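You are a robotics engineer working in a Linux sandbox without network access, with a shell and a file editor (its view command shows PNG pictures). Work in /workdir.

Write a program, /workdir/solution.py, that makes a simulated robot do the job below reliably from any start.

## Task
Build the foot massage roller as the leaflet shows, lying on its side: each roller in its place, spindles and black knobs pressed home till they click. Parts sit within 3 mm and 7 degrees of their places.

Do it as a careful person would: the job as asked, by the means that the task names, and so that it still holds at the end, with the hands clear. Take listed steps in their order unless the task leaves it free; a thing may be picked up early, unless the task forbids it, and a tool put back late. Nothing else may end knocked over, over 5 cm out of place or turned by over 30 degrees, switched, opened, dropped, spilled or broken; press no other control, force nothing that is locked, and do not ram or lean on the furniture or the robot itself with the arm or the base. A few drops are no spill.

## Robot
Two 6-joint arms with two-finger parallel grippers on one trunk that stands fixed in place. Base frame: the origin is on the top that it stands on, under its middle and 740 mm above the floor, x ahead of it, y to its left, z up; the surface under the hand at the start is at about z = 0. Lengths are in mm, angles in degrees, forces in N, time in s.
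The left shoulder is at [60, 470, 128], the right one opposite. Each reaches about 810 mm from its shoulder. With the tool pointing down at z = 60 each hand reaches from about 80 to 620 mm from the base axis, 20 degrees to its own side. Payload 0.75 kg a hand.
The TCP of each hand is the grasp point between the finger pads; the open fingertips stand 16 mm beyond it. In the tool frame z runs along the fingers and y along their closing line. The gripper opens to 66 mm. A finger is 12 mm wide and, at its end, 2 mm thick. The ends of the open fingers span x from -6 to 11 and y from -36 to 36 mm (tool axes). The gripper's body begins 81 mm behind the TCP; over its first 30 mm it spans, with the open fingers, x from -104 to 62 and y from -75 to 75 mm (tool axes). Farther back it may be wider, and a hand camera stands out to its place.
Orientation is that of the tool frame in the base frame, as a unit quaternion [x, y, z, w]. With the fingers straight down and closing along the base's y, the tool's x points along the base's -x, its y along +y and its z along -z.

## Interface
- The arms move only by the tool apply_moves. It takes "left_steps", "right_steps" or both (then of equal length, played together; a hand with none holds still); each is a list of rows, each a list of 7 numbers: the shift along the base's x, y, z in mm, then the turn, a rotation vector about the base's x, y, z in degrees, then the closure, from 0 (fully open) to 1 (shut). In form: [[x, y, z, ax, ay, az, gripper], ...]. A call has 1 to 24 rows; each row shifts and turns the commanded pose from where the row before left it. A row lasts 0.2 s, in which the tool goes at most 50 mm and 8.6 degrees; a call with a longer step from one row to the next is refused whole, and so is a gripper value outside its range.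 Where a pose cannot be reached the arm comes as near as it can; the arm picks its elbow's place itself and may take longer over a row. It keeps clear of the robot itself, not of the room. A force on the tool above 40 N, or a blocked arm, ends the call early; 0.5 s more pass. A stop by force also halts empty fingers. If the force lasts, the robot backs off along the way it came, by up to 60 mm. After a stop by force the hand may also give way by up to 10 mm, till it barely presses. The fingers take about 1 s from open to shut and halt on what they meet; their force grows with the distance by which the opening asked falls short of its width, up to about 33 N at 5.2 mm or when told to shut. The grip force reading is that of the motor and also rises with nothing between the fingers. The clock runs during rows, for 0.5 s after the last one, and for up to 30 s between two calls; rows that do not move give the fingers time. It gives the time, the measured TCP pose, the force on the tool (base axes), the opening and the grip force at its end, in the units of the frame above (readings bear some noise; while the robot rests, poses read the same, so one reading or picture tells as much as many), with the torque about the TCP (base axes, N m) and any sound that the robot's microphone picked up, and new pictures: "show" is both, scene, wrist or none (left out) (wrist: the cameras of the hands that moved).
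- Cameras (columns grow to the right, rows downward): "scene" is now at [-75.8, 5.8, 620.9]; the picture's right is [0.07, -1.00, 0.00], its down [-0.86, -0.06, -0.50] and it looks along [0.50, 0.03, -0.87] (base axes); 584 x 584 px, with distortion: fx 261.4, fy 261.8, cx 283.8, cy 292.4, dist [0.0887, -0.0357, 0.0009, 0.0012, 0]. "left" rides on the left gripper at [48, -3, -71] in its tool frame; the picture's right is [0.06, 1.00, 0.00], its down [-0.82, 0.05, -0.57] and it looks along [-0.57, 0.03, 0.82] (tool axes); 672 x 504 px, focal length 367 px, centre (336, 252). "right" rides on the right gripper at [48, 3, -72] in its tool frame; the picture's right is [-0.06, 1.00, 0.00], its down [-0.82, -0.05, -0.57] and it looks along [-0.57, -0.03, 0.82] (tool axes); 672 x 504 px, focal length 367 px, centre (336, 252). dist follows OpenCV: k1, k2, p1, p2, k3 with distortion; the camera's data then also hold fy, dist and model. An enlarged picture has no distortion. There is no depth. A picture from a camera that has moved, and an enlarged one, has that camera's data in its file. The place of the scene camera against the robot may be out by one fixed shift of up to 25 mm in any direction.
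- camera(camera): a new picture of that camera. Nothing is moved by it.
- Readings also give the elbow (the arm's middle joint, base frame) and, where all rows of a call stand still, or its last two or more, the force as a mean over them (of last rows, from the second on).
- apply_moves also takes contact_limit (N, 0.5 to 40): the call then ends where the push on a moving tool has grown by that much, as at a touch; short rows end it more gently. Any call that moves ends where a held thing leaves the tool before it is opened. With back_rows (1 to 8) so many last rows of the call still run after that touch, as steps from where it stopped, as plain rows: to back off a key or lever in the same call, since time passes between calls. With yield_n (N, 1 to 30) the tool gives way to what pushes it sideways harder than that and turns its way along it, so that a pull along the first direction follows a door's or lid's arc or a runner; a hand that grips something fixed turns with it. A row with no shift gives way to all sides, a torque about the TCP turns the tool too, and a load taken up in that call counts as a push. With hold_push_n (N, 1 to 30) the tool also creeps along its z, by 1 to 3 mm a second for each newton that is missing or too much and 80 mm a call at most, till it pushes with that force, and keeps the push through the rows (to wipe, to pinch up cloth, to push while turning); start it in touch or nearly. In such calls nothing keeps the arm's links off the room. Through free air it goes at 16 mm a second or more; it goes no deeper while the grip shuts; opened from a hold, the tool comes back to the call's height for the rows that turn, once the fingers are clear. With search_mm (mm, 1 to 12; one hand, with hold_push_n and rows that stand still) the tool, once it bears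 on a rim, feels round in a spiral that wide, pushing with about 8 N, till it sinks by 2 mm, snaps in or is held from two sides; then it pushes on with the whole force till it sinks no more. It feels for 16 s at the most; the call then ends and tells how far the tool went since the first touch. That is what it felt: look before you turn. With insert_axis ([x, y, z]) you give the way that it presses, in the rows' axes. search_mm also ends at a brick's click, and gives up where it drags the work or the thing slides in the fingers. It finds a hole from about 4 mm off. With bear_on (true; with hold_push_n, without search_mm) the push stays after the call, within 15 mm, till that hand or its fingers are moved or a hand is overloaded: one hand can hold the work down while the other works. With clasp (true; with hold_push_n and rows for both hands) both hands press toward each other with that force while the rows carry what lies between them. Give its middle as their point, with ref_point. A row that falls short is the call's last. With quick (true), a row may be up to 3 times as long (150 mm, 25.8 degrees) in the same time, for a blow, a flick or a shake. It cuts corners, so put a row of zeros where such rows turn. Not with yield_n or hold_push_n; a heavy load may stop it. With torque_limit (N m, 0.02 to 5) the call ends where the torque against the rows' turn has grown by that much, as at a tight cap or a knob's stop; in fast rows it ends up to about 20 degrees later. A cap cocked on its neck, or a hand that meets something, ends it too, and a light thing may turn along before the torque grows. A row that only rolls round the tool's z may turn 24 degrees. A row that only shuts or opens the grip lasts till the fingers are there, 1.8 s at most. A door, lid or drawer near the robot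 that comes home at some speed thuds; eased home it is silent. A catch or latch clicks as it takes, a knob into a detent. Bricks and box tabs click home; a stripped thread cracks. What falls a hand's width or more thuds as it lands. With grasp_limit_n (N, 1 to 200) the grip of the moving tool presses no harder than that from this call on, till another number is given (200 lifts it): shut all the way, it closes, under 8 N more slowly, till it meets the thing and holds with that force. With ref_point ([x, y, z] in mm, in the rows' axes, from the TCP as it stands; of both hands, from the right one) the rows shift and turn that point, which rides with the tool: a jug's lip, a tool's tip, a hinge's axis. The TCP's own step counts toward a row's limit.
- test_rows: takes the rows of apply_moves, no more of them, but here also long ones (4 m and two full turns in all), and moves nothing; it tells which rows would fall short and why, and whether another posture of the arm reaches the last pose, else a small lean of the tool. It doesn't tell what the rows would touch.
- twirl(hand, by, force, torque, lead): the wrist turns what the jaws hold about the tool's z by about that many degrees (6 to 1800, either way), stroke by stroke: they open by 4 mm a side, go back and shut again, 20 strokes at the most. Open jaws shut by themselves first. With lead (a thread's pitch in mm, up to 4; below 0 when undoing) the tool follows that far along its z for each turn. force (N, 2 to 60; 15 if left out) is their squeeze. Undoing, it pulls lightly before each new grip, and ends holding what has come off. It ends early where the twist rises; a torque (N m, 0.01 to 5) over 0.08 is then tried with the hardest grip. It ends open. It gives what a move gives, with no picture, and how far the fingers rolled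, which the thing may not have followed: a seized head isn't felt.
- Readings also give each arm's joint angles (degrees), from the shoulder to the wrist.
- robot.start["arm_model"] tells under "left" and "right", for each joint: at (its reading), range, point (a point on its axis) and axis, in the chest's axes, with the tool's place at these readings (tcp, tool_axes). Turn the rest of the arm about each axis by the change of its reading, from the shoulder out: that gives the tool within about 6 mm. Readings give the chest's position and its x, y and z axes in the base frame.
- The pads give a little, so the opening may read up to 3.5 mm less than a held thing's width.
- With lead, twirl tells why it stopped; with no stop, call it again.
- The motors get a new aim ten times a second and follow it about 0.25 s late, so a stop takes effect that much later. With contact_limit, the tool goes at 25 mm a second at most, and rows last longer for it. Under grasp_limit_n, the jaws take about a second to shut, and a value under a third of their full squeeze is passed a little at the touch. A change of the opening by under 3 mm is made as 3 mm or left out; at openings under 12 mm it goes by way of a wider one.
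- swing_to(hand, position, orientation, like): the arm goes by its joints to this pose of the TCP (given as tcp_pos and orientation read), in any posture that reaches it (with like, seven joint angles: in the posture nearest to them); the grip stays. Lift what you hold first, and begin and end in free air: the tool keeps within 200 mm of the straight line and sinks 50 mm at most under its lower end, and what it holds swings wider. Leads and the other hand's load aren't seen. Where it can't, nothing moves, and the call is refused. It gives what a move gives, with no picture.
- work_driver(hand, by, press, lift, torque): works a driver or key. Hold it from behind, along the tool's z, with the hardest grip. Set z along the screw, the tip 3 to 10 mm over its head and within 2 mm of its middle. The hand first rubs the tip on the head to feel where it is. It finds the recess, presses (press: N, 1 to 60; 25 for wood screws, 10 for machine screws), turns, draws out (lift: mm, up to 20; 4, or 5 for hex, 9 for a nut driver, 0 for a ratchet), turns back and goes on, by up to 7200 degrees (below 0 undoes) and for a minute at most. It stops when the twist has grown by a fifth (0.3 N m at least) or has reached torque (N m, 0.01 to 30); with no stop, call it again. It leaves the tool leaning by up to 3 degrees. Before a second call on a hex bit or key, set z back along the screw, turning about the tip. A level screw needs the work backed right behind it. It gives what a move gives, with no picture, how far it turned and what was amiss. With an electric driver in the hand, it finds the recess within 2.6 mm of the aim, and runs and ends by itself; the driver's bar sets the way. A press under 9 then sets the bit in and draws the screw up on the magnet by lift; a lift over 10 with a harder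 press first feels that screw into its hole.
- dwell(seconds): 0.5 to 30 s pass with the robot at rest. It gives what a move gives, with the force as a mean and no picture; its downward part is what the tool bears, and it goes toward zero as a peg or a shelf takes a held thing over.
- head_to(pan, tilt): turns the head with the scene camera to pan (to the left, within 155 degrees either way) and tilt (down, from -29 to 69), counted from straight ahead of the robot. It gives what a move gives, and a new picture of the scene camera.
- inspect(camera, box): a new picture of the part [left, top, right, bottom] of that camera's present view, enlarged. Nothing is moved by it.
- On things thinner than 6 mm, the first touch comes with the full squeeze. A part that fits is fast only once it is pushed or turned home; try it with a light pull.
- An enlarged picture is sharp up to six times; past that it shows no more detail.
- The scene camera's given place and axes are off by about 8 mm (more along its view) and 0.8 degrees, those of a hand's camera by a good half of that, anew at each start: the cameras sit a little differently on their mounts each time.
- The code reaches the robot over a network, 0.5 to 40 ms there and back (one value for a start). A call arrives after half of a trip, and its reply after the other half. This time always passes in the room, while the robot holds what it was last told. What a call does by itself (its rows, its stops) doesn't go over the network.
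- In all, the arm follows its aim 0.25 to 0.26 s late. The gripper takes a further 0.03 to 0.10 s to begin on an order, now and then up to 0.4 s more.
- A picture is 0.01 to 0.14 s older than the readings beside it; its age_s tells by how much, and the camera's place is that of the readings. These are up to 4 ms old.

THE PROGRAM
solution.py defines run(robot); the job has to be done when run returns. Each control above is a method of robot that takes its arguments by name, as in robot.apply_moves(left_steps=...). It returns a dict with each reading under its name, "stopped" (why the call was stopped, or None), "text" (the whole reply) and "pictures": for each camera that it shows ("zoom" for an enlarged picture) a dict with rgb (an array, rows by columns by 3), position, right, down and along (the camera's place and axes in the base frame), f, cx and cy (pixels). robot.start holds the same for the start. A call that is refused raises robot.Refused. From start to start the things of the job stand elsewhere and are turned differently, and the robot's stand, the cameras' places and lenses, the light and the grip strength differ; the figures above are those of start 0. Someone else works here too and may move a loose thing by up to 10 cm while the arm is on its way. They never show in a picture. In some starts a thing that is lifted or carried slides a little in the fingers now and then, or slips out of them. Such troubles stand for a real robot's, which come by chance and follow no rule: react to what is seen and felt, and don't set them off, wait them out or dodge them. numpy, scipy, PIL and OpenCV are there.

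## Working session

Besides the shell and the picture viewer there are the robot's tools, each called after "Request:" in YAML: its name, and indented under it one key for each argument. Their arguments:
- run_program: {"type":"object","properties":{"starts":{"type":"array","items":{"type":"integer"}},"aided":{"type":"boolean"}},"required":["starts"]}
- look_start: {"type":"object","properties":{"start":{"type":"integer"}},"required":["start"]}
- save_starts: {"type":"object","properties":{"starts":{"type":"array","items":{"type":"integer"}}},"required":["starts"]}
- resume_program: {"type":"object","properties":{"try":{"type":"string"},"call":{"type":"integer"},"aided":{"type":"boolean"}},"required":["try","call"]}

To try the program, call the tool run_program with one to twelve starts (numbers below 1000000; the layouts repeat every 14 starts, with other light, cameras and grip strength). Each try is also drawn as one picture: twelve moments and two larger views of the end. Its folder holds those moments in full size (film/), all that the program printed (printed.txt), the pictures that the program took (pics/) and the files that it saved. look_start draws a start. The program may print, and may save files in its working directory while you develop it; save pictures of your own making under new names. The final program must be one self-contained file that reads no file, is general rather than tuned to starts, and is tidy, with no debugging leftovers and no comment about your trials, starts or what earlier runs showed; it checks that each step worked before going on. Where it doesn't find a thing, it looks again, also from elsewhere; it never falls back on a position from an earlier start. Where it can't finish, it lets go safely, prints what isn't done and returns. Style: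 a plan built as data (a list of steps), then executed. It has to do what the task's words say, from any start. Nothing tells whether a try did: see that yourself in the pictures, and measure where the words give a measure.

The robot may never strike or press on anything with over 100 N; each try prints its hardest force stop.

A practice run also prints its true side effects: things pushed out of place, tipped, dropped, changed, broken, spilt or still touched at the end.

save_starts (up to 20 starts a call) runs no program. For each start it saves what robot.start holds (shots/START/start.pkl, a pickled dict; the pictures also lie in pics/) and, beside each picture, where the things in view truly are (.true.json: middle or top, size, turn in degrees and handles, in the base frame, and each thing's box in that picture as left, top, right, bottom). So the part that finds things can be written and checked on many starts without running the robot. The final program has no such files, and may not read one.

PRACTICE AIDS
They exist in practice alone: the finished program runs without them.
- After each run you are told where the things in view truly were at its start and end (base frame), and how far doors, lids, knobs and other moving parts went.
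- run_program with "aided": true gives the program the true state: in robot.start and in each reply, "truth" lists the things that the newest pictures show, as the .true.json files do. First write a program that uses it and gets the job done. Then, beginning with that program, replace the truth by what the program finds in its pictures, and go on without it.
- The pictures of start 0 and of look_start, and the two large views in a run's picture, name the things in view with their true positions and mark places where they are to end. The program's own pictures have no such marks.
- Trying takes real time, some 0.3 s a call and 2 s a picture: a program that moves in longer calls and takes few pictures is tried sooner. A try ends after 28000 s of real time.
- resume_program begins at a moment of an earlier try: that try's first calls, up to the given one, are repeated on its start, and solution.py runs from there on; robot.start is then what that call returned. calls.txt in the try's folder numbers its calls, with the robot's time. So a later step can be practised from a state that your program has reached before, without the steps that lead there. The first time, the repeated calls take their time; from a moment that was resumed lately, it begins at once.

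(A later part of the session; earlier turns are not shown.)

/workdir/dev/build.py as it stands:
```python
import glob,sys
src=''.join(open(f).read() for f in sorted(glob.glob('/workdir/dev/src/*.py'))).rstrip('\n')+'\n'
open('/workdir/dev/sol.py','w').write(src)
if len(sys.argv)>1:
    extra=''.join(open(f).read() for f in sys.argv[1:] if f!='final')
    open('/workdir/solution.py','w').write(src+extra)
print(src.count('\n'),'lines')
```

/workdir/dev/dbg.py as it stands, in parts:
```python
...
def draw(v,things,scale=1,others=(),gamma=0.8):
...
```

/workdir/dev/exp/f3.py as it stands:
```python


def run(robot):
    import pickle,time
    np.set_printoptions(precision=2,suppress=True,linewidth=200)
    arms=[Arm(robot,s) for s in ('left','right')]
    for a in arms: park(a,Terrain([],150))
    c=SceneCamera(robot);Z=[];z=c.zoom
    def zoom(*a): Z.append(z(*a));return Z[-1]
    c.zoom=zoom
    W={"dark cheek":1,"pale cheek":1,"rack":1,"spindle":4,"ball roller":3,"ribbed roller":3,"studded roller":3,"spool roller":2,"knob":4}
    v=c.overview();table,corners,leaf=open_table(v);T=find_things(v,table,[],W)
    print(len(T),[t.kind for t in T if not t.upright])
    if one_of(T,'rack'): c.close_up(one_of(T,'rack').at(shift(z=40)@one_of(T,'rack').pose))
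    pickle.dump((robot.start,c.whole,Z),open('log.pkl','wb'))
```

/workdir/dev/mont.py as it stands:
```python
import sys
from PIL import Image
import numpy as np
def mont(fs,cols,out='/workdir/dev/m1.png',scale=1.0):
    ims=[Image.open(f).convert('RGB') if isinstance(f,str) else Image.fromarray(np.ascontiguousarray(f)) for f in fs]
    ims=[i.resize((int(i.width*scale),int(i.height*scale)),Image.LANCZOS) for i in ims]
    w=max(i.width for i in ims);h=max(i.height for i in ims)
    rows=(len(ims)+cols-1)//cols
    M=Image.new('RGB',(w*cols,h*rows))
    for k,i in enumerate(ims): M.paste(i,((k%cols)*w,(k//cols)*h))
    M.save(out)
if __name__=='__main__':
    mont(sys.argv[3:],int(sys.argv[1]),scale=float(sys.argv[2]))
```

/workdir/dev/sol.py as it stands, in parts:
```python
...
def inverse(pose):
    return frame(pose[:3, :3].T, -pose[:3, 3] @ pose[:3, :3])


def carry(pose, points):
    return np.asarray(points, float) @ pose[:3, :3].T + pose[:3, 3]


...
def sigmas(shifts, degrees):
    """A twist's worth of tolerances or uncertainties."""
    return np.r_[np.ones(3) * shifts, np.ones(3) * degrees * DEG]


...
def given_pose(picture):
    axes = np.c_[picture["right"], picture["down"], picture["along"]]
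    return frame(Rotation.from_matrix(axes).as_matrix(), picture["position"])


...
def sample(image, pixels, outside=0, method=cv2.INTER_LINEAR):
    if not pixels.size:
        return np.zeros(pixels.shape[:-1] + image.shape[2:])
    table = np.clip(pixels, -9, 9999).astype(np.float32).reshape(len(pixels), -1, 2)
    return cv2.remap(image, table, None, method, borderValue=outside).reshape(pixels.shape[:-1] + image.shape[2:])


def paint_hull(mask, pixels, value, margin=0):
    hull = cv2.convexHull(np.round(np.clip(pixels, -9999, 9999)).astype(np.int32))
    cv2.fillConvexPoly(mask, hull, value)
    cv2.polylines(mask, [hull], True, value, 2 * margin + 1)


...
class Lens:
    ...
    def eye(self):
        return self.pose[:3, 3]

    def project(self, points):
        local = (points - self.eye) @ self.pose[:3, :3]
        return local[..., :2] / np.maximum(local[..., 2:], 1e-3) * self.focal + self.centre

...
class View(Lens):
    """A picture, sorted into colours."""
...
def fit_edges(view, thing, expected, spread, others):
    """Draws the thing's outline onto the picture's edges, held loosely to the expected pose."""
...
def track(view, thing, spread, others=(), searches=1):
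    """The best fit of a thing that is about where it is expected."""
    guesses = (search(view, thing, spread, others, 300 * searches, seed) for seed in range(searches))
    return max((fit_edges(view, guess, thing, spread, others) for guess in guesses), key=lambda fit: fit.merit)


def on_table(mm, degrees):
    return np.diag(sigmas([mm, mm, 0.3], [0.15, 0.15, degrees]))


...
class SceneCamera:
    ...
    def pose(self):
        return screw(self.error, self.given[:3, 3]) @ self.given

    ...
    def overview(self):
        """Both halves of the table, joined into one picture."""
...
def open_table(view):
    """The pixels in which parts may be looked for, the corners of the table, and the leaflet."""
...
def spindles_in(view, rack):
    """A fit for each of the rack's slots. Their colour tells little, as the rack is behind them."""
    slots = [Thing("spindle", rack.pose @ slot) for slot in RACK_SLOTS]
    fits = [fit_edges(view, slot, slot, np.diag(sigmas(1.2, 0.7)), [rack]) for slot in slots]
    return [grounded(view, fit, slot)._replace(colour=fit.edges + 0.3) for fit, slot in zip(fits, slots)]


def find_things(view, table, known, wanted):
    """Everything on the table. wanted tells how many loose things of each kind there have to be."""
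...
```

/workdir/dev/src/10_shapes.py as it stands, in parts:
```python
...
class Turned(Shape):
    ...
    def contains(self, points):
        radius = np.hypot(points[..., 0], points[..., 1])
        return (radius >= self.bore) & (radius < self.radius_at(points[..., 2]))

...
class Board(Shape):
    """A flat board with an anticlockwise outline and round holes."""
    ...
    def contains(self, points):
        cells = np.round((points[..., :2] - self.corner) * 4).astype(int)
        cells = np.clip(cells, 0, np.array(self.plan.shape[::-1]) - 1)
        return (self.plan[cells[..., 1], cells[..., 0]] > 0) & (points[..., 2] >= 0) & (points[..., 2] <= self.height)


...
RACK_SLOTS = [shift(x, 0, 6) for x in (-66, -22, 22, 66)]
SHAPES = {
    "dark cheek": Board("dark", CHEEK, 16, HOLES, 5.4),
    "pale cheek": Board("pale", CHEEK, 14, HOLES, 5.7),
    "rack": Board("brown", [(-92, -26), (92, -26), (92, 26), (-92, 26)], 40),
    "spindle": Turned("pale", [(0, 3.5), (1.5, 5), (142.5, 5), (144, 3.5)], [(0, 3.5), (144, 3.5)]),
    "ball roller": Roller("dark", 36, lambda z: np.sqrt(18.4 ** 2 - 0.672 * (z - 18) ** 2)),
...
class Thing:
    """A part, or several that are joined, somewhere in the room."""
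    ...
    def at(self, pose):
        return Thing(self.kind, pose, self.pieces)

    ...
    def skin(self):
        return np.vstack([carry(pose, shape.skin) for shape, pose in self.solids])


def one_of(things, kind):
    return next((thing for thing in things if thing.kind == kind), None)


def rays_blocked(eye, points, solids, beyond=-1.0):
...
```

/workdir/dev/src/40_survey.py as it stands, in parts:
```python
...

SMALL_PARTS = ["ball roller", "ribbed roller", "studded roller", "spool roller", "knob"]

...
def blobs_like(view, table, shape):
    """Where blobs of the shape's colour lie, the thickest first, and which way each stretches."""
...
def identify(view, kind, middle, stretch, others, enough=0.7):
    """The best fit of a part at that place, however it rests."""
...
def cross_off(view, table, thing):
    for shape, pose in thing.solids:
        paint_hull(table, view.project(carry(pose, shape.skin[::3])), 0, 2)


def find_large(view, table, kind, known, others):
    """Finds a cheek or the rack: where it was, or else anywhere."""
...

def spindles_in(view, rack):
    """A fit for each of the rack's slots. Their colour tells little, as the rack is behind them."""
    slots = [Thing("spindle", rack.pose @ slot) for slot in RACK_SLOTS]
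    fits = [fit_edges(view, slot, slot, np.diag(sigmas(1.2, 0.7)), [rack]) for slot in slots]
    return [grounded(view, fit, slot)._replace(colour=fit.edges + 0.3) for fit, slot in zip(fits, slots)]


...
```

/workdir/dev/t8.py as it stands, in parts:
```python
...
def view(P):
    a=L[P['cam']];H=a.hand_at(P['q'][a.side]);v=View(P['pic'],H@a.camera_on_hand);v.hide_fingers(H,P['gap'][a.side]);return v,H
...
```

Request:
run_program:
  starts: [5,6,7,8,9,11,12,13,18]

```text
start 5: the program ran to its end; ended at 6 s after 6 calls; force stops 0; side effects: none; picture: runs/026_start5/film.png
truly, at the start (base frame, mm): dark cheek middle [225.0, -6.0, 8.0], turned -79.0 degrees; pale cheek middle [102.0, -75.0, 7.0], turned -87.0 degrees; ball roller middle [196.0, 312.0, 18.0], turned -117.0 degrees; ribbed roller middle [43.0, 124.0, 18.0], turned -71.0 degrees; ball roller middle [194.0, 214.0, 18.0], turned -95.0 degrees; ribbed roller middle [194.0, -163.0, 18.0], turned -81.0 degrees; studded roller middle [21.0, 246.0, 18.0], turned -104.0 degrees; ribbed roller middle [126.0, 188.0, 18.0], turned -75.0 degrees; spool roller middle [29.0, -111.0, 27.0], turned -79.0 degrees; spool roller middle [222.0, -355.0, 27.0], turned -114.0 degrees; studded roller middle [57.0, -229.0, 18.0], turned -99.0 degrees; ball roller middle [187.0, -238.0, 18.0], turned -80.0 degrees; studded roller middle [205.0, -296.0, 18.0], turned -72.0 degrees; wooden spindle middle [330.0, 307.0, 78.0], turned -105.0 degrees; end knob middle [253.0, -191.0, 10.0], turned -76.0 degrees; wooden spindle middle [318.0, 265.0, 78.0], turned -105.0 degrees
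truly, at the end (base frame, mm): dark cheek middle [225.0, -6.0, 8.0], turned -79.0 degrees; pale cheek middle [102.0, -75.0, 7.0], turned -87.0 degrees; ball roller middle [196.0, 312.0, 18.0], turned -117.0 degrees; ribbed roller middle [43.0, 124.0, 18.0], turned -71.0 degrees; ball roller middle [194.0, 214.0, 18.0], turned -95.0 degrees; ribbed roller middle [194.0, -163.0, 18.0], turned -81.0 degrees; studded roller middle [21.0, 246.0, 18.0], turned -104.0 degrees; ribbed roller middle [126.0, 188.0, 18.0], turned -75.0 degrees; spool roller middle [29.0, -111.0, 27.0], turned -79.0 degrees; spool roller middle [222.0, -355.0, 27.0], turned -114.0 degrees; studded roller middle [57.0, -229.0, 18.0], turned -99.0 degrees; ball roller middle [187.0, -238.0, 18.0], turned -80.0 degrees; studded roller middle [205.0, -296.0, 18.0], turned -72.0 degrees; wooden spindle middle [330.0, 307.0, 78.0], turned -105.0 degrees; end knob middle [253.0, -191.0, 10.0], turned -76.0 degrees; wooden spindle middle [318.0, 265.0, 78.0], turned -105.0 degrees
22 []

start 6: the program ran to its end; ended at 10 s after 7 calls; force stops 0; side effects: none; picture: runs/026_start6/film.png
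truly, at the start (base frame, mm): dark cheek middle [268.0, 44.0, 8.0], turned -94.0 degrees; pale cheek middle [161.0, 43.0, 7.0], turned -102.0 degrees; ball roller middle [217.0, 285.0, 18.0], turned -105.0 degrees; ribbed roller middle [66.0, 182.0, 18.0], turned -115.0 degrees; ball roller middle [23.0, 298.0, 18.0], turned -107.0 degrees; ribbed roller middle [235.0, -138.0, 18.0], turned -108.0 degrees; studded roller middle [138.0, 263.0, 18.0], turned -63.0 degrees; ribbed roller middle [180.0, 200.0, 18.0], turned -97.0 degrees; spool roller middle [8.0, -95.0, 27.0], turned -64.0 degrees; spool roller middle [156.0, -309.0, 27.0], turned -106.0 degrees; studded roller middle [126.0, -106.0, 18.0], turned -61.0 degrees; ball roller middle [205.0, -202.0, 18.0], turned -92.0 degrees; studded roller middle [105.0, -231.0, 18.0], turned -53.0 degrees; wooden spindle middle [322.0, 372.0, 78.0], turned -103.0 degrees; end knob middle [311.0, -87.0, 10.0], turned -96.0 degrees; wooden spindle middle [312.0, 329.0, 78.0], turned -103.0 degrees
truly, at the end (base frame, mm): dark cheek middle [268.0, 44.0, 8.0], turned -94.0 degrees; pale cheek middle [161.0, 43.0, 7.0], turned -102.0 degrees; ball roller middle [217.0, 285.0, 18.0], turned -105.0 degrees; ribbed roller middle [66.0, 182.0, 18.0], turned -115.0 degrees; ball roller middle [23.0, 298.0, 18.0], turned -107.0 degrees; ribbed roller middle [235.0, -138.0, 18.0], turned -108.0 degrees; studded roller middle [138.0, 263.0, 18.0], turned -63.0 degrees; ribbed roller middle [180.0, 200.0, 18.0], turned -97.0 degrees; spool roller middle [8.0, -95.0, 27.0], turned -64.0 degrees; spool roller middle [156.0, -309.0, 27.0], turned -106.0 degrees; studded roller middle [126.0, -106.0, 18.0], turned -61.0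 degrees; ball roller middle [205.0, -202.0, 18.0], turned -92.0 degrees; studded roller middle [105.0, -231.0, 18.0], turned -53.0 degrees; wooden spindle middle [322.0, 372.0, 78.0], turned -103.0 degrees; end knob middle [311.0, -87.0, 10.0], turned -96.0 degrees; wooden spindle middle [312.0, 329.0, 78.0], turned -103.0 degrees
22 []

start 7: the program ran to its end; ended at 12 s after 8 calls; force stops 0; side effects: none; picture: runs/026_start7/film.png
truly, at the start (base frame, mm): dark cheek middle [209.0, -1.0, 8.0], turned -81.0 degrees; pale cheek middle [101.0, 18.0, 7.0], turned -91.0 degrees; ball roller middle [205.0, 254.0, 18.0], turned -116.0 degrees; ribbed roller middle [65.0, 176.0, 18.0], turned -95.0 degrees; ball roller middle [30.0, 260.0, 18.0], turned -122.0 degrees; ribbed roller middle [125.0, -155.0, 18.0], turned -88.0 degrees; studded roller middle [166.0, 328.0, 18.0], turned -107.0 degrees; ribbed roller middle [211.0, 171.0, 18.0], turned -75.0 degrees; spool roller middle [27.0, -100.0, 27.0], turned -102.0 degrees; spool roller middle [-2.0, -276.0, 27.0], turned -124.0 degrees; studded roller middle [52.0, -192.0, 18.0], turned -96.0 degrees; ball roller middle [223.0, -216.0, 18.0], turned -106.0 degrees; studded roller middle [353.0, -258.0, 18.0], turned -65.0 degrees; wooden spindle middle [343.0, 213.0, 78.0], turned -107.0 degrees; end knob middle [304.0, -37.0, 10.0], turned -82.0 degrees; wooden spindle middle [330.0, 171.0, 78.0], turned -107.0 degrees
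truly, at the end (base frame, mm): dark cheek middle [209.0, -1.0, 8.0], turned -81.0 degrees; pale cheek middle [101.0, 18.0, 7.0], turned -91.0 degrees; ball roller middle [205.0, 254.0, 18.0], turned -116.0 degrees; ribbed roller middle [65.0, 176.0, 18.0], turned -95.0 degrees; ball roller middle [30.0, 260.0, 18.0], turned -122.0 degrees; ribbed roller middle [125.0, -155.0, 18.0], turned -88.0 degrees; studded roller middle [166.0, 328.0, 18.0], turned -107.0 degrees; ribbed roller middle [211.0, 171.0, 18.0], turned -75.0 degrees; spool roller middle [27.0, -100.0, 27.0], turned -102.0 degrees; spool roller middle [-2.0, -276.0, 27.0], turned -124.0 degrees; studded roller middle [52.0, -192.0, 18.0], turned -96.0 degrees; ball roller middle [223.0, -216.0, 18.0], turned -106.0 degrees; studded roller middle [353.0, -258.0, 18.0], turned -65.0 degrees; wooden spindle middle [343.0, 213.0, 78.0], turned -107.0 degrees; end knob middle [304.0, -37.0, 10.0], turned -82.0 degrees; wooden spindle middle [330.0, 171.0, 78.0], turned -107.0 degrees
22 []

start 8: the program ran to its end; ended at 11 s after 7 calls; force stops 0; side effects: none; picture: runs/026_start8/film.png
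truly, at the start (base frame, mm): dark cheek middle [268.0, 9.0, 8.0], turned -85.0 degrees; pale cheek middle [120.0, 44.0, 7.0], turned -84.0 degrees; ball roller middle [190.0, 253.0, 18.0], turned -98.0 degrees; ribbed roller middle [125.0, 189.0, 18.0], turned -97.0 degrees; ball roller middle [124.0, 348.0, 18.0], turned -73.0 degrees; ribbed roller middle [205.0, -148.0, 18.0], turned -113.0 degrees; studded roller middle [85.0, 280.0, 18.0], turned -81.0 degrees; ribbed roller middle [194.0, 188.0, 18.0], turned -105.0 degrees; spool roller middle [96.0, -119.0, 27.0], turned -69.0 degrees; spool roller middle [121.0, -337.0, 27.0], turned -59.0 degrees; studded roller middle [26.0, -198.0, 18.0], turned -101.0 degrees; ball roller middle [184.0, -235.0, 18.0], turned -86.0 degrees; studded roller middle [215.0, -317.0, 18.0], turned -66.0 degrees; wooden spindle middle [342.0, 302.0, 78.0], turned -117.0 degrees; end knob middle [202.0, -48.0, 10.0], turned -67.0 degrees; wooden spindle middle [322.0, 263.0, 78.0], turned -117.0 degrees
truly, at the end (base frame, mm): dark cheek middle [268.0, 9.0, 8.0], turned -85.0 degrees; pale cheek middle [120.0, 44.0, 7.0], turned -84.0 degrees; ball roller middle [190.0, 253.0, 18.0], turned -98.0 degrees; ribbed roller middle [125.0, 189.0, 18.0], turned -97.0 degrees; ball roller middle [124.0, 348.0, 18.0], turned -73.0 degrees; ribbed roller middle [205.0, -148.0, 18.0], turned -113.0 degrees; studded roller middle [85.0, 280.0, 18.0], turned -81.0 degrees; ribbed roller middle [194.0, 188.0, 18.0], turned -105.0 degrees; spool roller middle [96.0, -119.0, 27.0], turned -69.0 degrees; spool roller middle [121.0, -337.0, 27.0], turned -59.0 degrees; studded roller middle [26.0, -198.0, 18.0], turned -101.0 degrees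; ball roller middle [184.0, -235.0, 18.0], turned -86.0 degrees; studded roller middle [215.0, -317.0, 18.0], turned -66.0 degrees; wooden spindle middle [342.0, 302.0, 78.0], turned -117.0 degrees; end knob middle [202.0, -48.0, 10.0], turned -67.0 degrees; wooden spindle middle [322.0, 263.0, 78.0], turned -117.0 degrees
22 []

start 9: the program ran to its end; ended at 12 s after 8 calls; force stops 0; side effects: none; picture: runs/026_start9/film.png
truly, at the start (base frame, mm): dark cheek middle [228.0, 16.0, 8.0], turned -85.0 degrees; pale cheek middle [102.0, -19.0, 7.0], turned -93.0 degrees; ball roller middle [225.0, 256.0, 18.0], turned -118.0 degrees; ribbed roller middle [131.0, 204.0, 18.0], turned -86.0 degrees; ball roller middle [35.0, 324.0, 18.0], turned -81.0 degrees; ribbed roller middle [250.0, -160.0, 18.0], turned -98.0 degrees; studded roller middle [23.0, 197.0, 18.0], turned -105.0 degrees; ribbed roller middle [99.0, 125.0, 18.0], turned -125.0 degrees; spool roller middle [72.0, -163.0, 27.0], turned -76.0 degrees; spool roller middle [52.0, -271.0, 27.0], turned -124.0 degrees; studded roller middle [134.0, -194.0, 18.0], turned -114.0 degrees; ball roller middle [249.0, -231.0, 18.0], turned -86.0 degrees; studded roller middle [148.0, -336.0, 18.0], turned -114.0 degrees; wooden spindle middle [329.0, 299.0, 78.0], turned -94.0 degrees; end knob middle [333.0, -34.0, 10.0], turned -80.0 degrees; wooden spindle middle [326.0, 255.0, 78.0], turned -94.0 degrees
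truly, at the end (base frame, mm): dark cheek middle [228.0, 16.0, 8.0], turned -85.0 degrees; pale cheek middle [102.0, -19.0, 7.0], turned -93.0 degrees; ball roller middle [225.0, 256.0, 18.0], turned -118.0 degrees; ribbed roller middle [131.0, 204.0, 18.0], turned -86.0 degrees; ball roller middle [35.0, 324.0, 18.0], turned -81.0 degrees; ribbed roller middle [250.0, -160.0, 18.0], turned -98.0 degrees; studded roller middle [23.0, 197.0, 18.0], turned -105.0 degrees; ribbed roller middle [99.0, 125.0, 18.0], turned -125.0 degrees; spool roller middle [72.0, -163.0, 27.0], turned -76.0 degrees; spool roller middle [52.0, -271.0, 27.0], turned -124.0 degrees; studded roller middle [134.0, -194.0, 18.0], turned -114.0 degrees; ball roller middle [249.0, -231.0, 18.0], turned -86.0 degrees; studded roller middle [148.0, -336.0, 18.0], turned -114.0 degrees; wooden spindle middle [329.0, 299.0, 78.0], turned -94.0 degrees; end knob middle [333.0, -34.0, 10.0], turned -80.0 degrees; wooden spindle middle [326.0, 255.0, 78.0], turned -94.0 degrees
22 []

start 11: the program ran to its end; ended at 11 s after 7 calls; force stops 0; side effects: none; picture: runs/026_start11/film.png
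truly, at the start (base frame, mm): dark cheek middle [186.0, -20.0, 8.0], turned -103.0 degrees; pale cheek middle [90.0, -25.0, 7.0], turned -90.0 degrees; ball roller middle [201.0, 245.0, 18.0], turned -75.0 degrees; ribbed roller middle [90.0, 162.0, 18.0], turned -95.0 degrees; ball roller middle [31.0, 291.0, 18.0], turned -117.0 degrees; ribbed roller middle [288.0, -88.0, 18.0], turned -91.0 degrees; studded roller middle [122.0, 242.0, 18.0], turned -125.0 degrees; ribbed roller middle [212.0, 142.0, 18.0], turned -81.0 degrees; spool roller middle [17.0, -95.0, 27.0], turned -84.0 degrees; spool roller middle [18.0, -313.0, 27.0], turned -81.0 degrees; studded roller middle [-7.0, -198.0, 18.0], turned -115.0 degrees; ball roller middle [243.0, -259.0, 18.0], turned -63.0 degrees; studded roller middle [122.0, -301.0, 18.0], turned -74.0 degrees; wooden spindle middle [298.0, 210.0, 78.0], turned -73.0 degrees; end knob middle [386.0, -148.0, 10.0], turned -90.0 degrees; wooden spindle middle [310.0, 168.0, 78.0], turned -73.0 degrees
truly, at the end (base frame, mm): dark cheek middle [186.0, -20.0, 8.0], turned -103.0 degrees; pale cheek middle [90.0, -25.0, 7.0], turned -90.0 degrees; ball roller middle [201.0, 245.0, 18.0], turned -75.0 degrees; ribbed roller middle [90.0, 162.0, 18.0], turned -95.0 degrees; ball roller middle [31.0, 291.0, 18.0], turned -117.0 degrees; ribbed roller middle [288.0, -88.0, 18.0], turned -91.0 degrees; studded roller middle [122.0, 242.0, 18.0], turned -125.0 degrees; ribbed roller middle [212.0, 142.0, 18.0], turned -81.0 degrees; spool roller middle [17.0, -95.0, 27.0], turned -84.0 degrees; spool roller middle [18.0, -313.0, 27.0], turned -81.0 degrees; studded roller middle [-7.0, -198.0, 18.0], turned -115.0 degrees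; ball roller middle [243.0, -259.0, 18.0], turned -63.0 degrees; studded roller middle [122.0, -301.0, 18.0], turned -74.0 degrees; wooden spindle middle [298.0, 210.0, 78.0], turned -73.0 degrees; end knob middle [386.0, -148.0, 10.0], turned -90.0 degrees; wooden spindle middle [310.0, 168.0, 78.0], turned -73.0 degrees
22 []

start 12: the program ran to its end; ended at 7 s after 7 calls; force stops 0; side effects: none; picture: runs/026_start12/film.png
truly, at the start (base frame, mm): dark cheek middle [234.0, -39.0, 8.0], turned -105.0 degrees; pale cheek middle [116.0, -11.0, 7.0], turned -76.0 degrees; ball roller middle [230.0, 110.0, 18.0], turned -76.0 degrees; ribbed roller middle [99.0, 166.0, 18.0], turned -109.0 degrees; ball roller middle [48.0, 230.0, 18.0], turned -84.0 degrees; ribbed roller middle [339.0, -67.0, 18.0], turned -54.0 degrees; studded roller middle [135.0, 257.0, 18.0], turned -54.0 degrees; ribbed roller middle [320.0, 126.0, 18.0], turned -92.0 degrees; spool roller middle [24.0, -126.0, 27.0], turned -87.0 degrees; spool roller middle [4.0, -244.0, 27.0], turned -90.0 degrees; studded roller middle [139.0, -158.0, 18.0], turned -94.0 degrees; ball roller middle [225.0, -213.0, 18.0], turned -104.0 degrees; studded roller middle [83.0, -269.0, 18.0], turned -124.0 degrees; wooden spindle middle [307.0, 323.0, 78.0], turned -70.0 degrees; end knob middle [172.0, -223.0, 10.0], turned -67.0 degrees; wooden spindle middle [322.0, 282.0, 78.0], turned -70.0 degrees
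truly, at the end (base frame, mm): dark cheek middle [234.0, -39.0, 8.0], turned -105.0 degrees; pale cheek middle [116.0, -11.0, 7.0], turned -76.0 degrees; ball roller middle [230.0, 110.0, 18.0], turned -76.0 degrees; ribbed roller middle [99.0, 166.0, 18.0], turned -109.0 degrees; ball roller middle [48.0, 230.0, 18.0], turned -84.0 degrees; ribbed roller middle [339.0, -67.0, 18.0], turned -54.0 degrees; studded roller middle [135.0, 257.0, 18.0], turned -54.0 degrees; ribbed roller middle [320.0, 126.0, 18.0], turned -92.0 degrees; spool roller middle [24.0, -126.0, 27.0], turned -87.0 degrees; spool roller middle [4.0, -244.0, 27.0], turned -90.0 degrees; studded roller middle [139.0, -158.0, 18.0], turned -94.0 degrees; ball roller middle [225.0, -213.0, 18.0], turned -104.0 degrees; studded roller middle [83.0, -269.0, 18.0], turned -124.0 degrees; wooden spindle middle [307.0, 323.0, 78.0], turned -70.0 degrees; end knob middle [172.0, -223.0, 10.0], turned -67.0 degrees; wooden spindle middle [322.0, 282.0, 78.0], turned -70.0 degrees
22 []

start 13: the program ran to its end; ended at 6 s after 6 calls; force stops 0; side effects: none; picture: runs/026_start13/film.png
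truly, at the start (base frame, mm): dark cheek middle [146.0, -2.0, 8.0], turned 88.0 degrees; pale cheek middle [253.0, -5.0, 7.0], turned 107.0 degrees; ball roller middle [127.0, -222.0, 18.0], turned 109.0 degrees; ribbed roller middle [236.0, -148.0, 18.0], turned 56.0 degrees; ball roller middle [252.0, -278.0, 18.0], turned 90.0 degrees; ribbed roller middle [193.0, 182.0, 18.0], turned 120.0 degrees; studded roller middle [306.0, -218.0, 18.0], turned 98.0 degrees; ribbed roller middle [77.0, -55.0, 18.0], turned 94.0 degrees; spool roller middle [358.0, 80.0, 27.0], turned 95.0 degrees; spool roller middle [245.0, 332.0, 27.0], turned 123.0 degrees; studded roller middle [98.0, 272.0, 18.0], turned 80.0 degrees; ball roller middle [126.0, 153.0, 18.0], turned 125.0 degrees; studded roller middle [236.0, 254.0, 18.0], turned 121.0 degrees; wooden spindle middle [40.0, -256.0, 78.0], turned 90.0 degrees; end knob middle [75.0, 80.0, 10.0], turned 63.0 degrees; wooden spindle middle [40.0, -212.0, 78.0], turned 90.0 degrees
truly, at the end (base frame, mm): dark cheek middle [146.0, -2.0, 8.0], turned 88.0 degrees; pale cheek middle [253.0, -5.0, 7.0], turned 107.0 degrees; ball roller middle [127.0, -222.0, 18.0], turned 109.0 degrees; ribbed roller middle [236.0, -148.0, 18.0], turned 56.0 degrees; ball roller middle [252.0, -278.0, 18.0], turned 90.0 degrees; ribbed roller middle [193.0, 182.0, 18.0], turned 120.0 degrees; studded roller middle [306.0, -218.0, 18.0], turned 98.0 degrees; ribbed roller middle [77.0, -55.0, 18.0], turned 94.0 degrees; spool roller middle [358.0, 80.0, 27.0], turned 95.0 degrees; spool roller middle [245.0, 332.0, 27.0], turned 123.0 degrees; studded roller middle [98.0, 272.0, 18.0], turned 80.0 degrees; ball roller middle [126.0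, 153.0, 18.0], turned 125.0 degrees; studded roller middle [236.0, 254.0, 18.0], turned 121.0 degrees; wooden spindle middle [40.0, -256.0, 78.0], turned 90.0 degrees; end knob middle [75.0, 80.0, 10.0], turned 63.0 degrees; wooden spindle middle [40.0, -212.0, 78.0], turned 90.0 degrees
21 []

start 18: the program ran to its end; ended at 6 s after 6 calls; force stops 0; side effects: none; picture: runs/026_start18/film.png
truly, at the start (base frame, mm): dark cheek middle [124.0, 24.0, 8.0], turned 92.0 degrees; pale cheek middle [292.0, -45.0, 7.0], turned 90.0 degrees; ball roller middle [170.0, -227.0, 18.0], turned 66.0 degrees; ribbed roller middle [191.0, -50.0, 18.0], turned 82.0 degrees; ball roller middle [170.0, -301.0, 18.0], turned 121.0 degrees; ribbed roller middle [200.0, 80.0, 18.0], turned 68.0 degrees; studded roller middle [256.0, -254.0, 18.0], turned 87.0 degrees; ribbed roller middle [148.0, -126.0, 18.0], turned 96.0 degrees; spool roller middle [276.0, 178.0, 27.0], turned 116.0 degrees; spool roller middle [198.0, 361.0, 27.0], turned 75.0 degrees; studded roller middle [340.0, 234.0, 18.0], turned 92.0 degrees; ball roller middle [172.0, 183.0, 18.0], turned 84.0 degrees; studded roller middle [100.0, 326.0, 18.0], turned 87.0 degrees; wooden spindle middle [76.0, -274.0, 78.0], turned 104.0 degrees; end knob middle [19.0, 177.0, 10.0], turned 86.0 degrees; wooden spindle middle [65.0, -231.0, 78.0], turned 104.0 degrees
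truly, at the end (base frame, mm): dark cheek middle [124.0, 24.0, 8.0], turned 92.0 degrees; pale cheek middle [292.0, -45.0, 7.0], turned 90.0 degrees; ball roller middle [170.0, -227.0, 18.0], turned 66.0 degrees; ribbed roller middle [191.0, -50.0, 18.0], turned 82.0 degrees; ball roller middle [170.0, -301.0, 18.0], turned 121.0 degrees; ribbed roller middle [200.0, 80.0, 18.0], turned 68.0 degrees; studded roller middle [256.0, -254.0, 18.0], turned 87.0 degrees; ribbed roller middle [148.0, -126.0, 18.0], turned 96.0 degrees; spool roller middle [276.0, 178.0, 27.0], turned 116.0 degrees; spool roller middle [198.0, 361.0, 27.0], turned 75.0 degrees; studded roller middle [340.0, 234.0, 18.0], turned 92.0 degrees; ball roller middle [172.0, 183.0, 18.0], turned 84.0 degrees; studded roller middle [100.0, 326.0, 18.0], turned 87.0 degrees; wooden spindle middle [76.0, -274.0, 78.0], turned 104.0 degrees; end knob middle [19.0, 177.0, 10.0], turned 86.0 degrees; wooden spindle middle [65.0, -231.0, 78.0], turned 104.0 degrees
22 []
```

```bash
cd /workdir/dev && cat > t3.py <<'E'
from dbg import *
class Fake(SceneCamera):
    def __init__(s,whole,P): s.error=np.zeros(6);s.whole=whole;s.given=given_pose(whole);s.P=list(P)
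    def zoom(s,p,h): return s.P[0 if p[1]>0 else 1]
W={"dark cheek":1,"pale cheek":1,"rack":1,"spindle":4,"ball roller":3,"ribbed roller":3,"studded roller":3,"spool roller":2,"knob":4}
def logs():
    for f in sorted(glob.glob('/workdir/runs/02[46]_*/log.pkl')):
        yield (f,)+pickle.load(open(f,'rb'))
if __name__=='__main__':
  import sol;ims=[];L={}
  for f,st,whole,P in logs():
    n=int(f.split('start')[1].split('/')[0]);t=time.time()
    v=Fake(whole,P).overview();table,corners,leaf=open_table(v);t0=table.copy()
    T=find_things(v,table,[],W);rack=one_of(T,'rack')
    print(f[14:26],len(T),round(time.time()-t,1),[(x.kind[:4],round(x.pose[2,2])) for x in T if x.pose[2,2]<.9],np.array([r.edges for r in spindles_in(v,rack)]),[int((x.kind=='spindle')) for x in T].count(1))
    L[n%14]=(st,[(x.kind,x.pose) for x in T],leaf,corners)
    if n in(13,18) and len(P)>2:
        ims.append(crop:=draw(v,T,4)[int(4*v.project(rack.middle)[1])-300:,int(4*v.project(rack.middle)[0])-300:][:600,:700])
        z=View(P[2],v.pose);r=track(z,rack,on_table(3,1));S=spindles_in(z,r.thing);print(np.array([s.edges for s in S]),r[1:]);ims.append(draw(z,[r.thing]+[s.thing for s in S]))
  mont(ims,2);pickle.dump(L,open('layouts.pkl','wb'))
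E
python3 t3.py
```

```text
024_start10/ 22 1.0 [] [0.74 0.76 0.8  0.85] 4
024_start13/ 22 1.1 [('spin', 0)] [0.39 0.43 0.42 0.42] 4
024_start3/l 22 1.0 [] [0.84 0.81 0.73 0.79] 4
024_start4/l 20 1.0 [] [0.39 0.27 0.34 0.17] 2
026_start11/ 22 1.0 [] [0.79 0.77 0.73 0.72] 4
026_start12/ 22 1.0 [] [0.76 0.72 0.76 0.72] 4
026_start13/ 21 1.0 [] [0.25 0.38 0.43 0.42] 3
[0.29 0.35 0.43 0.38] (np.float64(0.647008937751268), np.float64(0.6096647227251971), np.float64(1.0))
026_start18/ 22 1.0 [] [0.49 0.54 0.49 0.66] 4
[0.7  0.6  0.46 0.52] (np.float64(0.4105928429730006), np.float64(0.5769586300631182), np.float64(1.0))
026_start5/l 22 0.9 [] [0.78 0.75 0.65 0.75] 4
026_start6/l 22 0.9 [] [0.83 0.81 0.78 0.8 ] 4
026_start7/l 22 0.9 [] [0.78 0.79 0.62 0.72] 4
026_start8/l 22 0.9 [] [0.77 0.69 0.76 0.84] 4
026_start9/l 22 1.0 [] [0.81 0.91 0.77 0.81] 4
```

View /workdir/dev/m1.png

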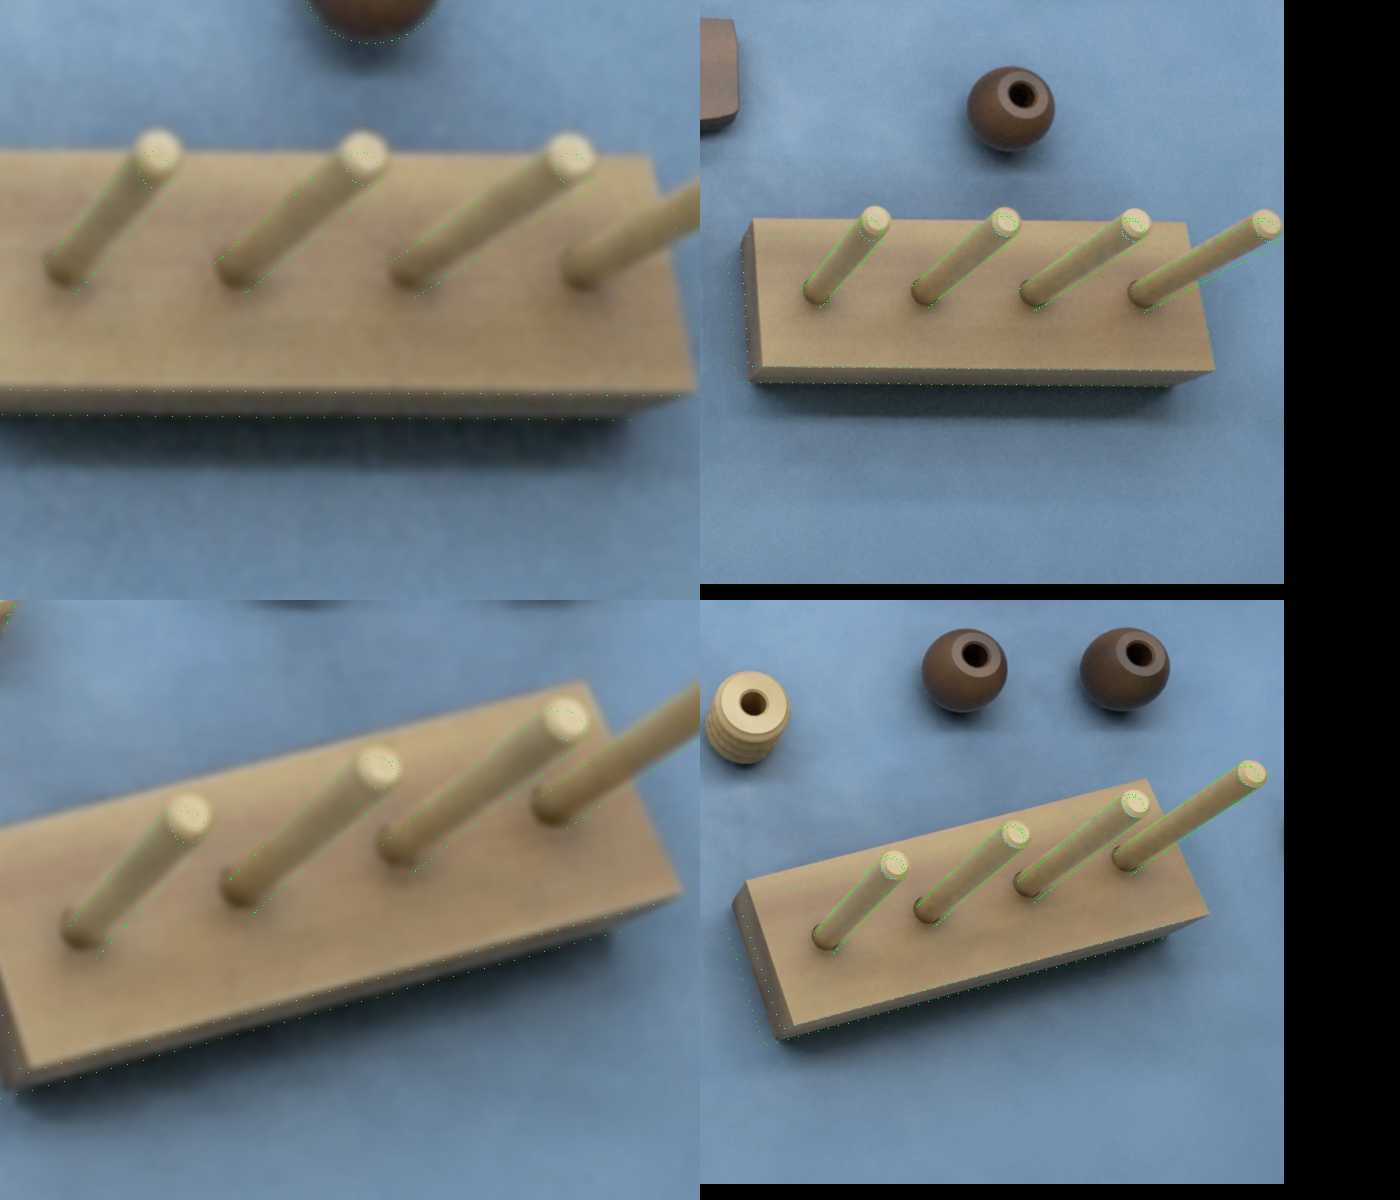

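```bash
cd /workdir/dev && cat > t11.py <<'E'
from t3 import *
D=[]
for f,st,whole,P in logs():
    if len(P)<3: continue
    v=Fake(whole,P).overview();table,corners,leaf=open_table(v)
    T=find_things(v,table,[],W);D.append((View(P[2],v.pose),one_of(T,'rack')))
def ev(L,Wd,H,show=False):
    SHAPES['rack']=Board("brown",[(-L,-Wd),(L,-Wd),(L,Wd),(-L,Wd)],H);E=[];ims=[]
    for z,r in D:
        t=Thing('rack',r.pose,[(SHAPES['rack'],np.eye(4))]+[(SHAPES['spindle'],s) for s in RACK_SLOTS])
        fit=track(z,t,np.diag(sigmas([4,4,12],[1,1,1.5])),(),2);E.append(fit.edges);ims.append(draw(z,[fit.thing]))
    if show: mont(ims[:2]+ims[-2:],2)
    return np.array(E)
if __name__=='__main__':
  for a in itertools.product((88,90,92),(25,26,27),(40,)):
    E=ev(*a);print(a,E,E.mean().round(3))
  for H in (36,38,42): E=ev(90,25,H);print(H,E.mean())
E
python3 t11.py
```

```text
(88, 25, 40) [0.82 0.85 0.57 0.75 0.79 0.79 0.79 0.81 0.83] 0.777
(88, 26, 40) [0.79 0.83 0.7  0.75 0.8  0.75 0.76 0.76 0.79] 0.77
(88, 27, 40) [0.81 0.82 0.67 0.74 0.83 0.8  0.79 0.81 0.8 ] 0.784
(90, 25, 40) [0.84 0.85 0.56 0.52 0.8  0.82 0.78 0.82 0.84] 0.759
(90, 26, 40) [0.85 0.85 0.71 0.78 0.82 0.8  0.81 0.81 0.87] 0.811
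(90, 27, 40) [0.85 0.84 0.71 0.72 0.82 0.84 0.83 0.82 0.87] 0.81
(92, 25, 40) [0.82 0.81 0.66 0.74 0.79 0.8  0.78 0.79 0.79] 0.776
(92, 26, 40) [0.78 0.84 0.67 0.76 0.78 0.81 0.76 0.8  0.79] 0.776
(92, 27, 40) [0.8  0.83 0.63 0.76 0.79 0.79 0.79 0.8  0.81] 0.777
36 0.780217076273158
38 0.7959046188589207
42 0.7699765251350292
```

```bash
cd /workdir/dev && python3 - <<'E'
p='/workdir/dev/src/10_shapes.py';s=open(p).read()
s=s.replace('[(-92, -26), (92, -26), (92, 26), (-92, 26)], 40)','[(-90, -26.5), (90, -26.5), (90, 26.5), (-90, 26.5)], 40)')
s=s.replace('''        return np.vstack([carry(pose, shape.skin) for shape, pose in self.solids])

''','''        return np.vstack([carry(pose, shape.skin) for shape, pose in self.solids])

    def clashes_with(self, other):
        core = carry(self.pose, self.shape.skin[::9] * 0.8 + self.shape.middle * 0.2)
        return any(shape.contains(carry(inverse(pose), core)).mean() > 0.04 for shape, pose in other.solids)

''')
open(p,'w').write(s)
p='/workdir/dev/src/40_survey.py';s=open(p).read()
s=s[:s.index('def spindles_in')]+'''def spindles_in(rack):
    return [Thing("spindle", rack.pose @ slot) for slot in RACK_SLOTS]


def recalled(view, known, rack):
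    """The known things, but for those whose place the picture shows bare. A rack is full at first."""
    before = one_of(known, "rack")
    if rack and not before:
        known = known + spindles_in(rack)
    elif rack:
        moved = rack.pose @ inverse(before.pose)
        known = [thing.at(moved @ thing.pose) if thing.kind == "spindle" and thing.upright else thing for thing in known]
    return [thing for thing in known if sample(view.masks["mat"], view.project(thing.skin[::9])).mean() < 0.6]


def find_things(view, table, known, wanted):
    """Everything on the table. wanted tells how many loose things of each kind there have to be."""
    found = []
    for kind in LARGE_THINGS:
        thing = find_large(view, table, kind, one_of(known, kind), found) if wanted[kind] else None
        if thing:
            cross_off(view, table, thing)
            found.append(thing)
    rack = one_of(found, "rack")
    known = recalled(view, known, rack)
    for thing in known:
        if thing.kind == "spindle" and thing.upright:
            cross_off(view, table, thing)
    for kind in LARGE_THINGS + SMALL_PARTS:
        missing = wanted[kind] - sum(thing.kind == kind for thing in found)
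        if not missing:
            continue
        blobs = itertools.islice(blobs_like(view, table, SHAPES[kind]), missing + 3 if kind in SMALL_PARTS else 0)
        fits = [identify(view, kind, middle, stretch, found, 0.55) for middle, stretch in blobs]
        rated = [(fit.merit, fit.thing) for fit in fits] + [(0.58, thing) for thing in known if thing.kind == kind]
        if kind == "spindle" and rack:
            rated += [(fit_edges(view, thing, thing, np.diag(sigmas(2, 0.7)), [rack]).edges, thing) for thing in spindles_in(rack)]
        for merit, thing in sorted(rated, key=lambda rating: -rating[0]):
            if missing and merit > 0.48 and not any(thing.clashes_with(other) for other in found):
                cross_off(view, table, thing)
                found.append(thing)
                missing -= 1
    return found
'''
s=s.replace('SMALL_PARTS = ["ball roller", "ribbed roller", "studded roller", "spool roller", "knob"]','''LARGE_THINGS = ["dark cheek", "pale cheek", "rack"]
SMALL_PARTS = ["ball roller", "ribbed roller", "studded roller", "spool roller", "knob", "spindle"]''')
s=s.replace("paint_hull(table, view.project(carry(pose, shape.skin[::3])), 0, 2)","paint_hull(table, view.project(carry(pose, shape.skin[::3])), 0, 3)")
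open(p,'w').write(s)
s=open('t3.py').read()
s=s.replace("np.array([r.edges for r in spindles_in(v,rack)]),","")
s=s.replace("    if n in(13,18) and len(P)>2:","    if 0:").replace("mont(ims,2);","")
s=s.replace("[int((x.kind=='spindle')) for x in T].count(1))","[(r.thing.kind[:4],round(r.merit,2),any(r.thing is x for x in T)) for r in LOG if r.merit>0.35 and (r.merit<0.7 or not any(r.thing is x for x in T))]);LOG.clear()")
s=s.replace("import sol;ims=[];L={}","import sol;ims=[];L={};LOG=[];idn=sol.identify\n  def spyi(*a): LOG.append(idn(*a));return LOG[-1]\n  sol.identify=spyi")
open('t3.py','w').write(s)
E
python3 build.py; python3 t3.py | sed 's/np.float64//g'; ls ../runs/024_*/log.pkl
```

```text
1167 lines
024_start10/ 18 1.0 [] [('pale', (0.43), False), ('pale', (0.9), False), ('rack', (0.73), False), ('spoo', (0.87), False), ('knob', (0.68), True), ('knob', (0.7), True)]
024_start13/ 18 1.0 [] [('dark', (0.82), False), ('pale', (0.82), False), ('pale', (0.82), False), ('rack', (0.69), True), ('rack', (0.69), False), ('stud', (0.88), False), ('spoo', (0.89), False), ('knob', (0.65), True), ('knob', (0.67), True), ('knob', (0.69), True), ('knob', (0.7), True)]
024_start3/l 18 1.0 [] [('dark', (0.48), False), ('pale', (0.46), False), ('pale', (0.89), False), ('pale', (0.43), False), ('rack', (0.72), False), ('stud', (0.83), False), ('stud', (0.88), False), ('spoo', (0.92), False)]
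024_start4/l 18 1.0 [] [('dark', (0.83), False), ('pale', (0.38), False), ('pale', (0.38), False), ('pale', (0.82), False), ('rack', (0.71), False), ('stud', (0.88), False), ('spoo', (0.89), False), ('spoo', (0.9), False), ('knob', (0.66), True)]
026_start11/ 18 1.0 [] [('pale', (0.4), False), ('pale', (0.83), False), ('spoo', (0.84), False), ('knob', (0.61), True), ('knob', (0.64), True), ('knob', (0.62), True), ('knob', (0.59), True)]
026_start12/ 18 1.0 [] [('dark', (0.87), False), ('dark', (0.87), False), ('pale', (0.45), False), ('pale', (0.88), False), ('pale', (0.44), False), ('rack', (0.74), False), ('knob', (0.68), True), ('knob', (0.69), True)]
026_start13/ 18 1.0 [] [('dark', (0.83), False), ('pale', (0.81), False), ('pale', (0.81), False), ('rack', (0.7), True), ('rack', (0.69), False), ('stud', (0.9), False), ('spoo', (0.9), False), ('knob', (0.64), True), ('knob', (0.68), True), ('knob', (0.69), True), ('knob', (0.7), True)]
026_start18/ 18 1.0 [] [('dark', (0.86), False), ('pale', (0.37), False), ('pale', (0.39), False), ('pale', (0.83), False), ('rack', (0.71), False), ('stud', (0.88), False), ('stud', (0.88), False), ('spoo', (0.89), False), ('spoo', (0.92), False), ('knob', (0.69), True)]
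026_start5/l 18 0.9 [] [('pale', (0.43), False), ('rack', (0.69), True), ('rack', (0.69), False), ('stud', (0.82), False), ('spoo', (0.86), False), ('knob', (0.67), True), ('knob', (0.69), True), ('knob', (0.62), True), ('knob', (0.64), True)]
026_start6/l 18 1.0 [] [('dark', (0.43), False), ('pale', (0.46), False), ('pale', (0.43), False), ('rack', (0.6), True), ('spoo', (0.82), False)]
026_start7/l 18 1.0 [] [('dark', (0.46), False), ('pale', (0.42), False), ('pale', (0.86), False), ('pale', (0.86), False), ('rack', (0.69), True), ('rack', (0.69), False), ('stud', (0.83), False), ('spoo', (0.87), False), ('knob', (0.69), True)]
026_start8/l 18 1.0 [] [('pale', (0.47), False), ('pale', (0.89), False), ('rack', (0.37), False), ('stud', (0.84), False), ('spoo', (0.85), False)]
026_start9/l 18 1.1 [] [('pale', (0.46), False), ('pale', (0.85), False), ('rack', (0.69), True), ('ball', (0.35), False), ('spoo', (0.86), False), ('knob', (0.69), True)]
../runs/024_start10/log.pkl
../runs/024_start13/log.pkl
../runs/024_start3/log.pkl
../runs/024_start4/log.pkl
```

```bash
cd /workdir/dev && sed -i 's/core)).mean() > 0.04 for/core)).mean() > 0.3 for/' src/10_shapes.py && sed -i 's/if r.merit>0.35 and (r.merit<0.7 or not any(r.thing is x for x in T))/if r.merit>0.35 and r.thing.kind=="spindle"/' t3.py && python3 build.py; python3 t3.py | sed 's/np.float64//g'
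cat > exp/f4.py <<'E'
E
python3 build.py exp/f3.py
```

```text
1167 lines
024_start10/ 22 1.2 [] []
024_start13/ 22 1.2 [] []
024_start3/l 22 1.1 [] []
024_start4/l 22 1.0 [] []
026_start11/ 22 1.0 [] []
026_start12/ 22 1.0 [] []
026_start13/ 22 1.0 [] []
026_start18/ 22 1.0 [] []
026_start5/l 22 1.0 [] []
026_start6/l 22 1.1 [] []
026_start7/l 22 1.1 [] []
026_start8/l 22 1.1 [] []
026_start9/l 22 1.2 [] []
1167 lines
```

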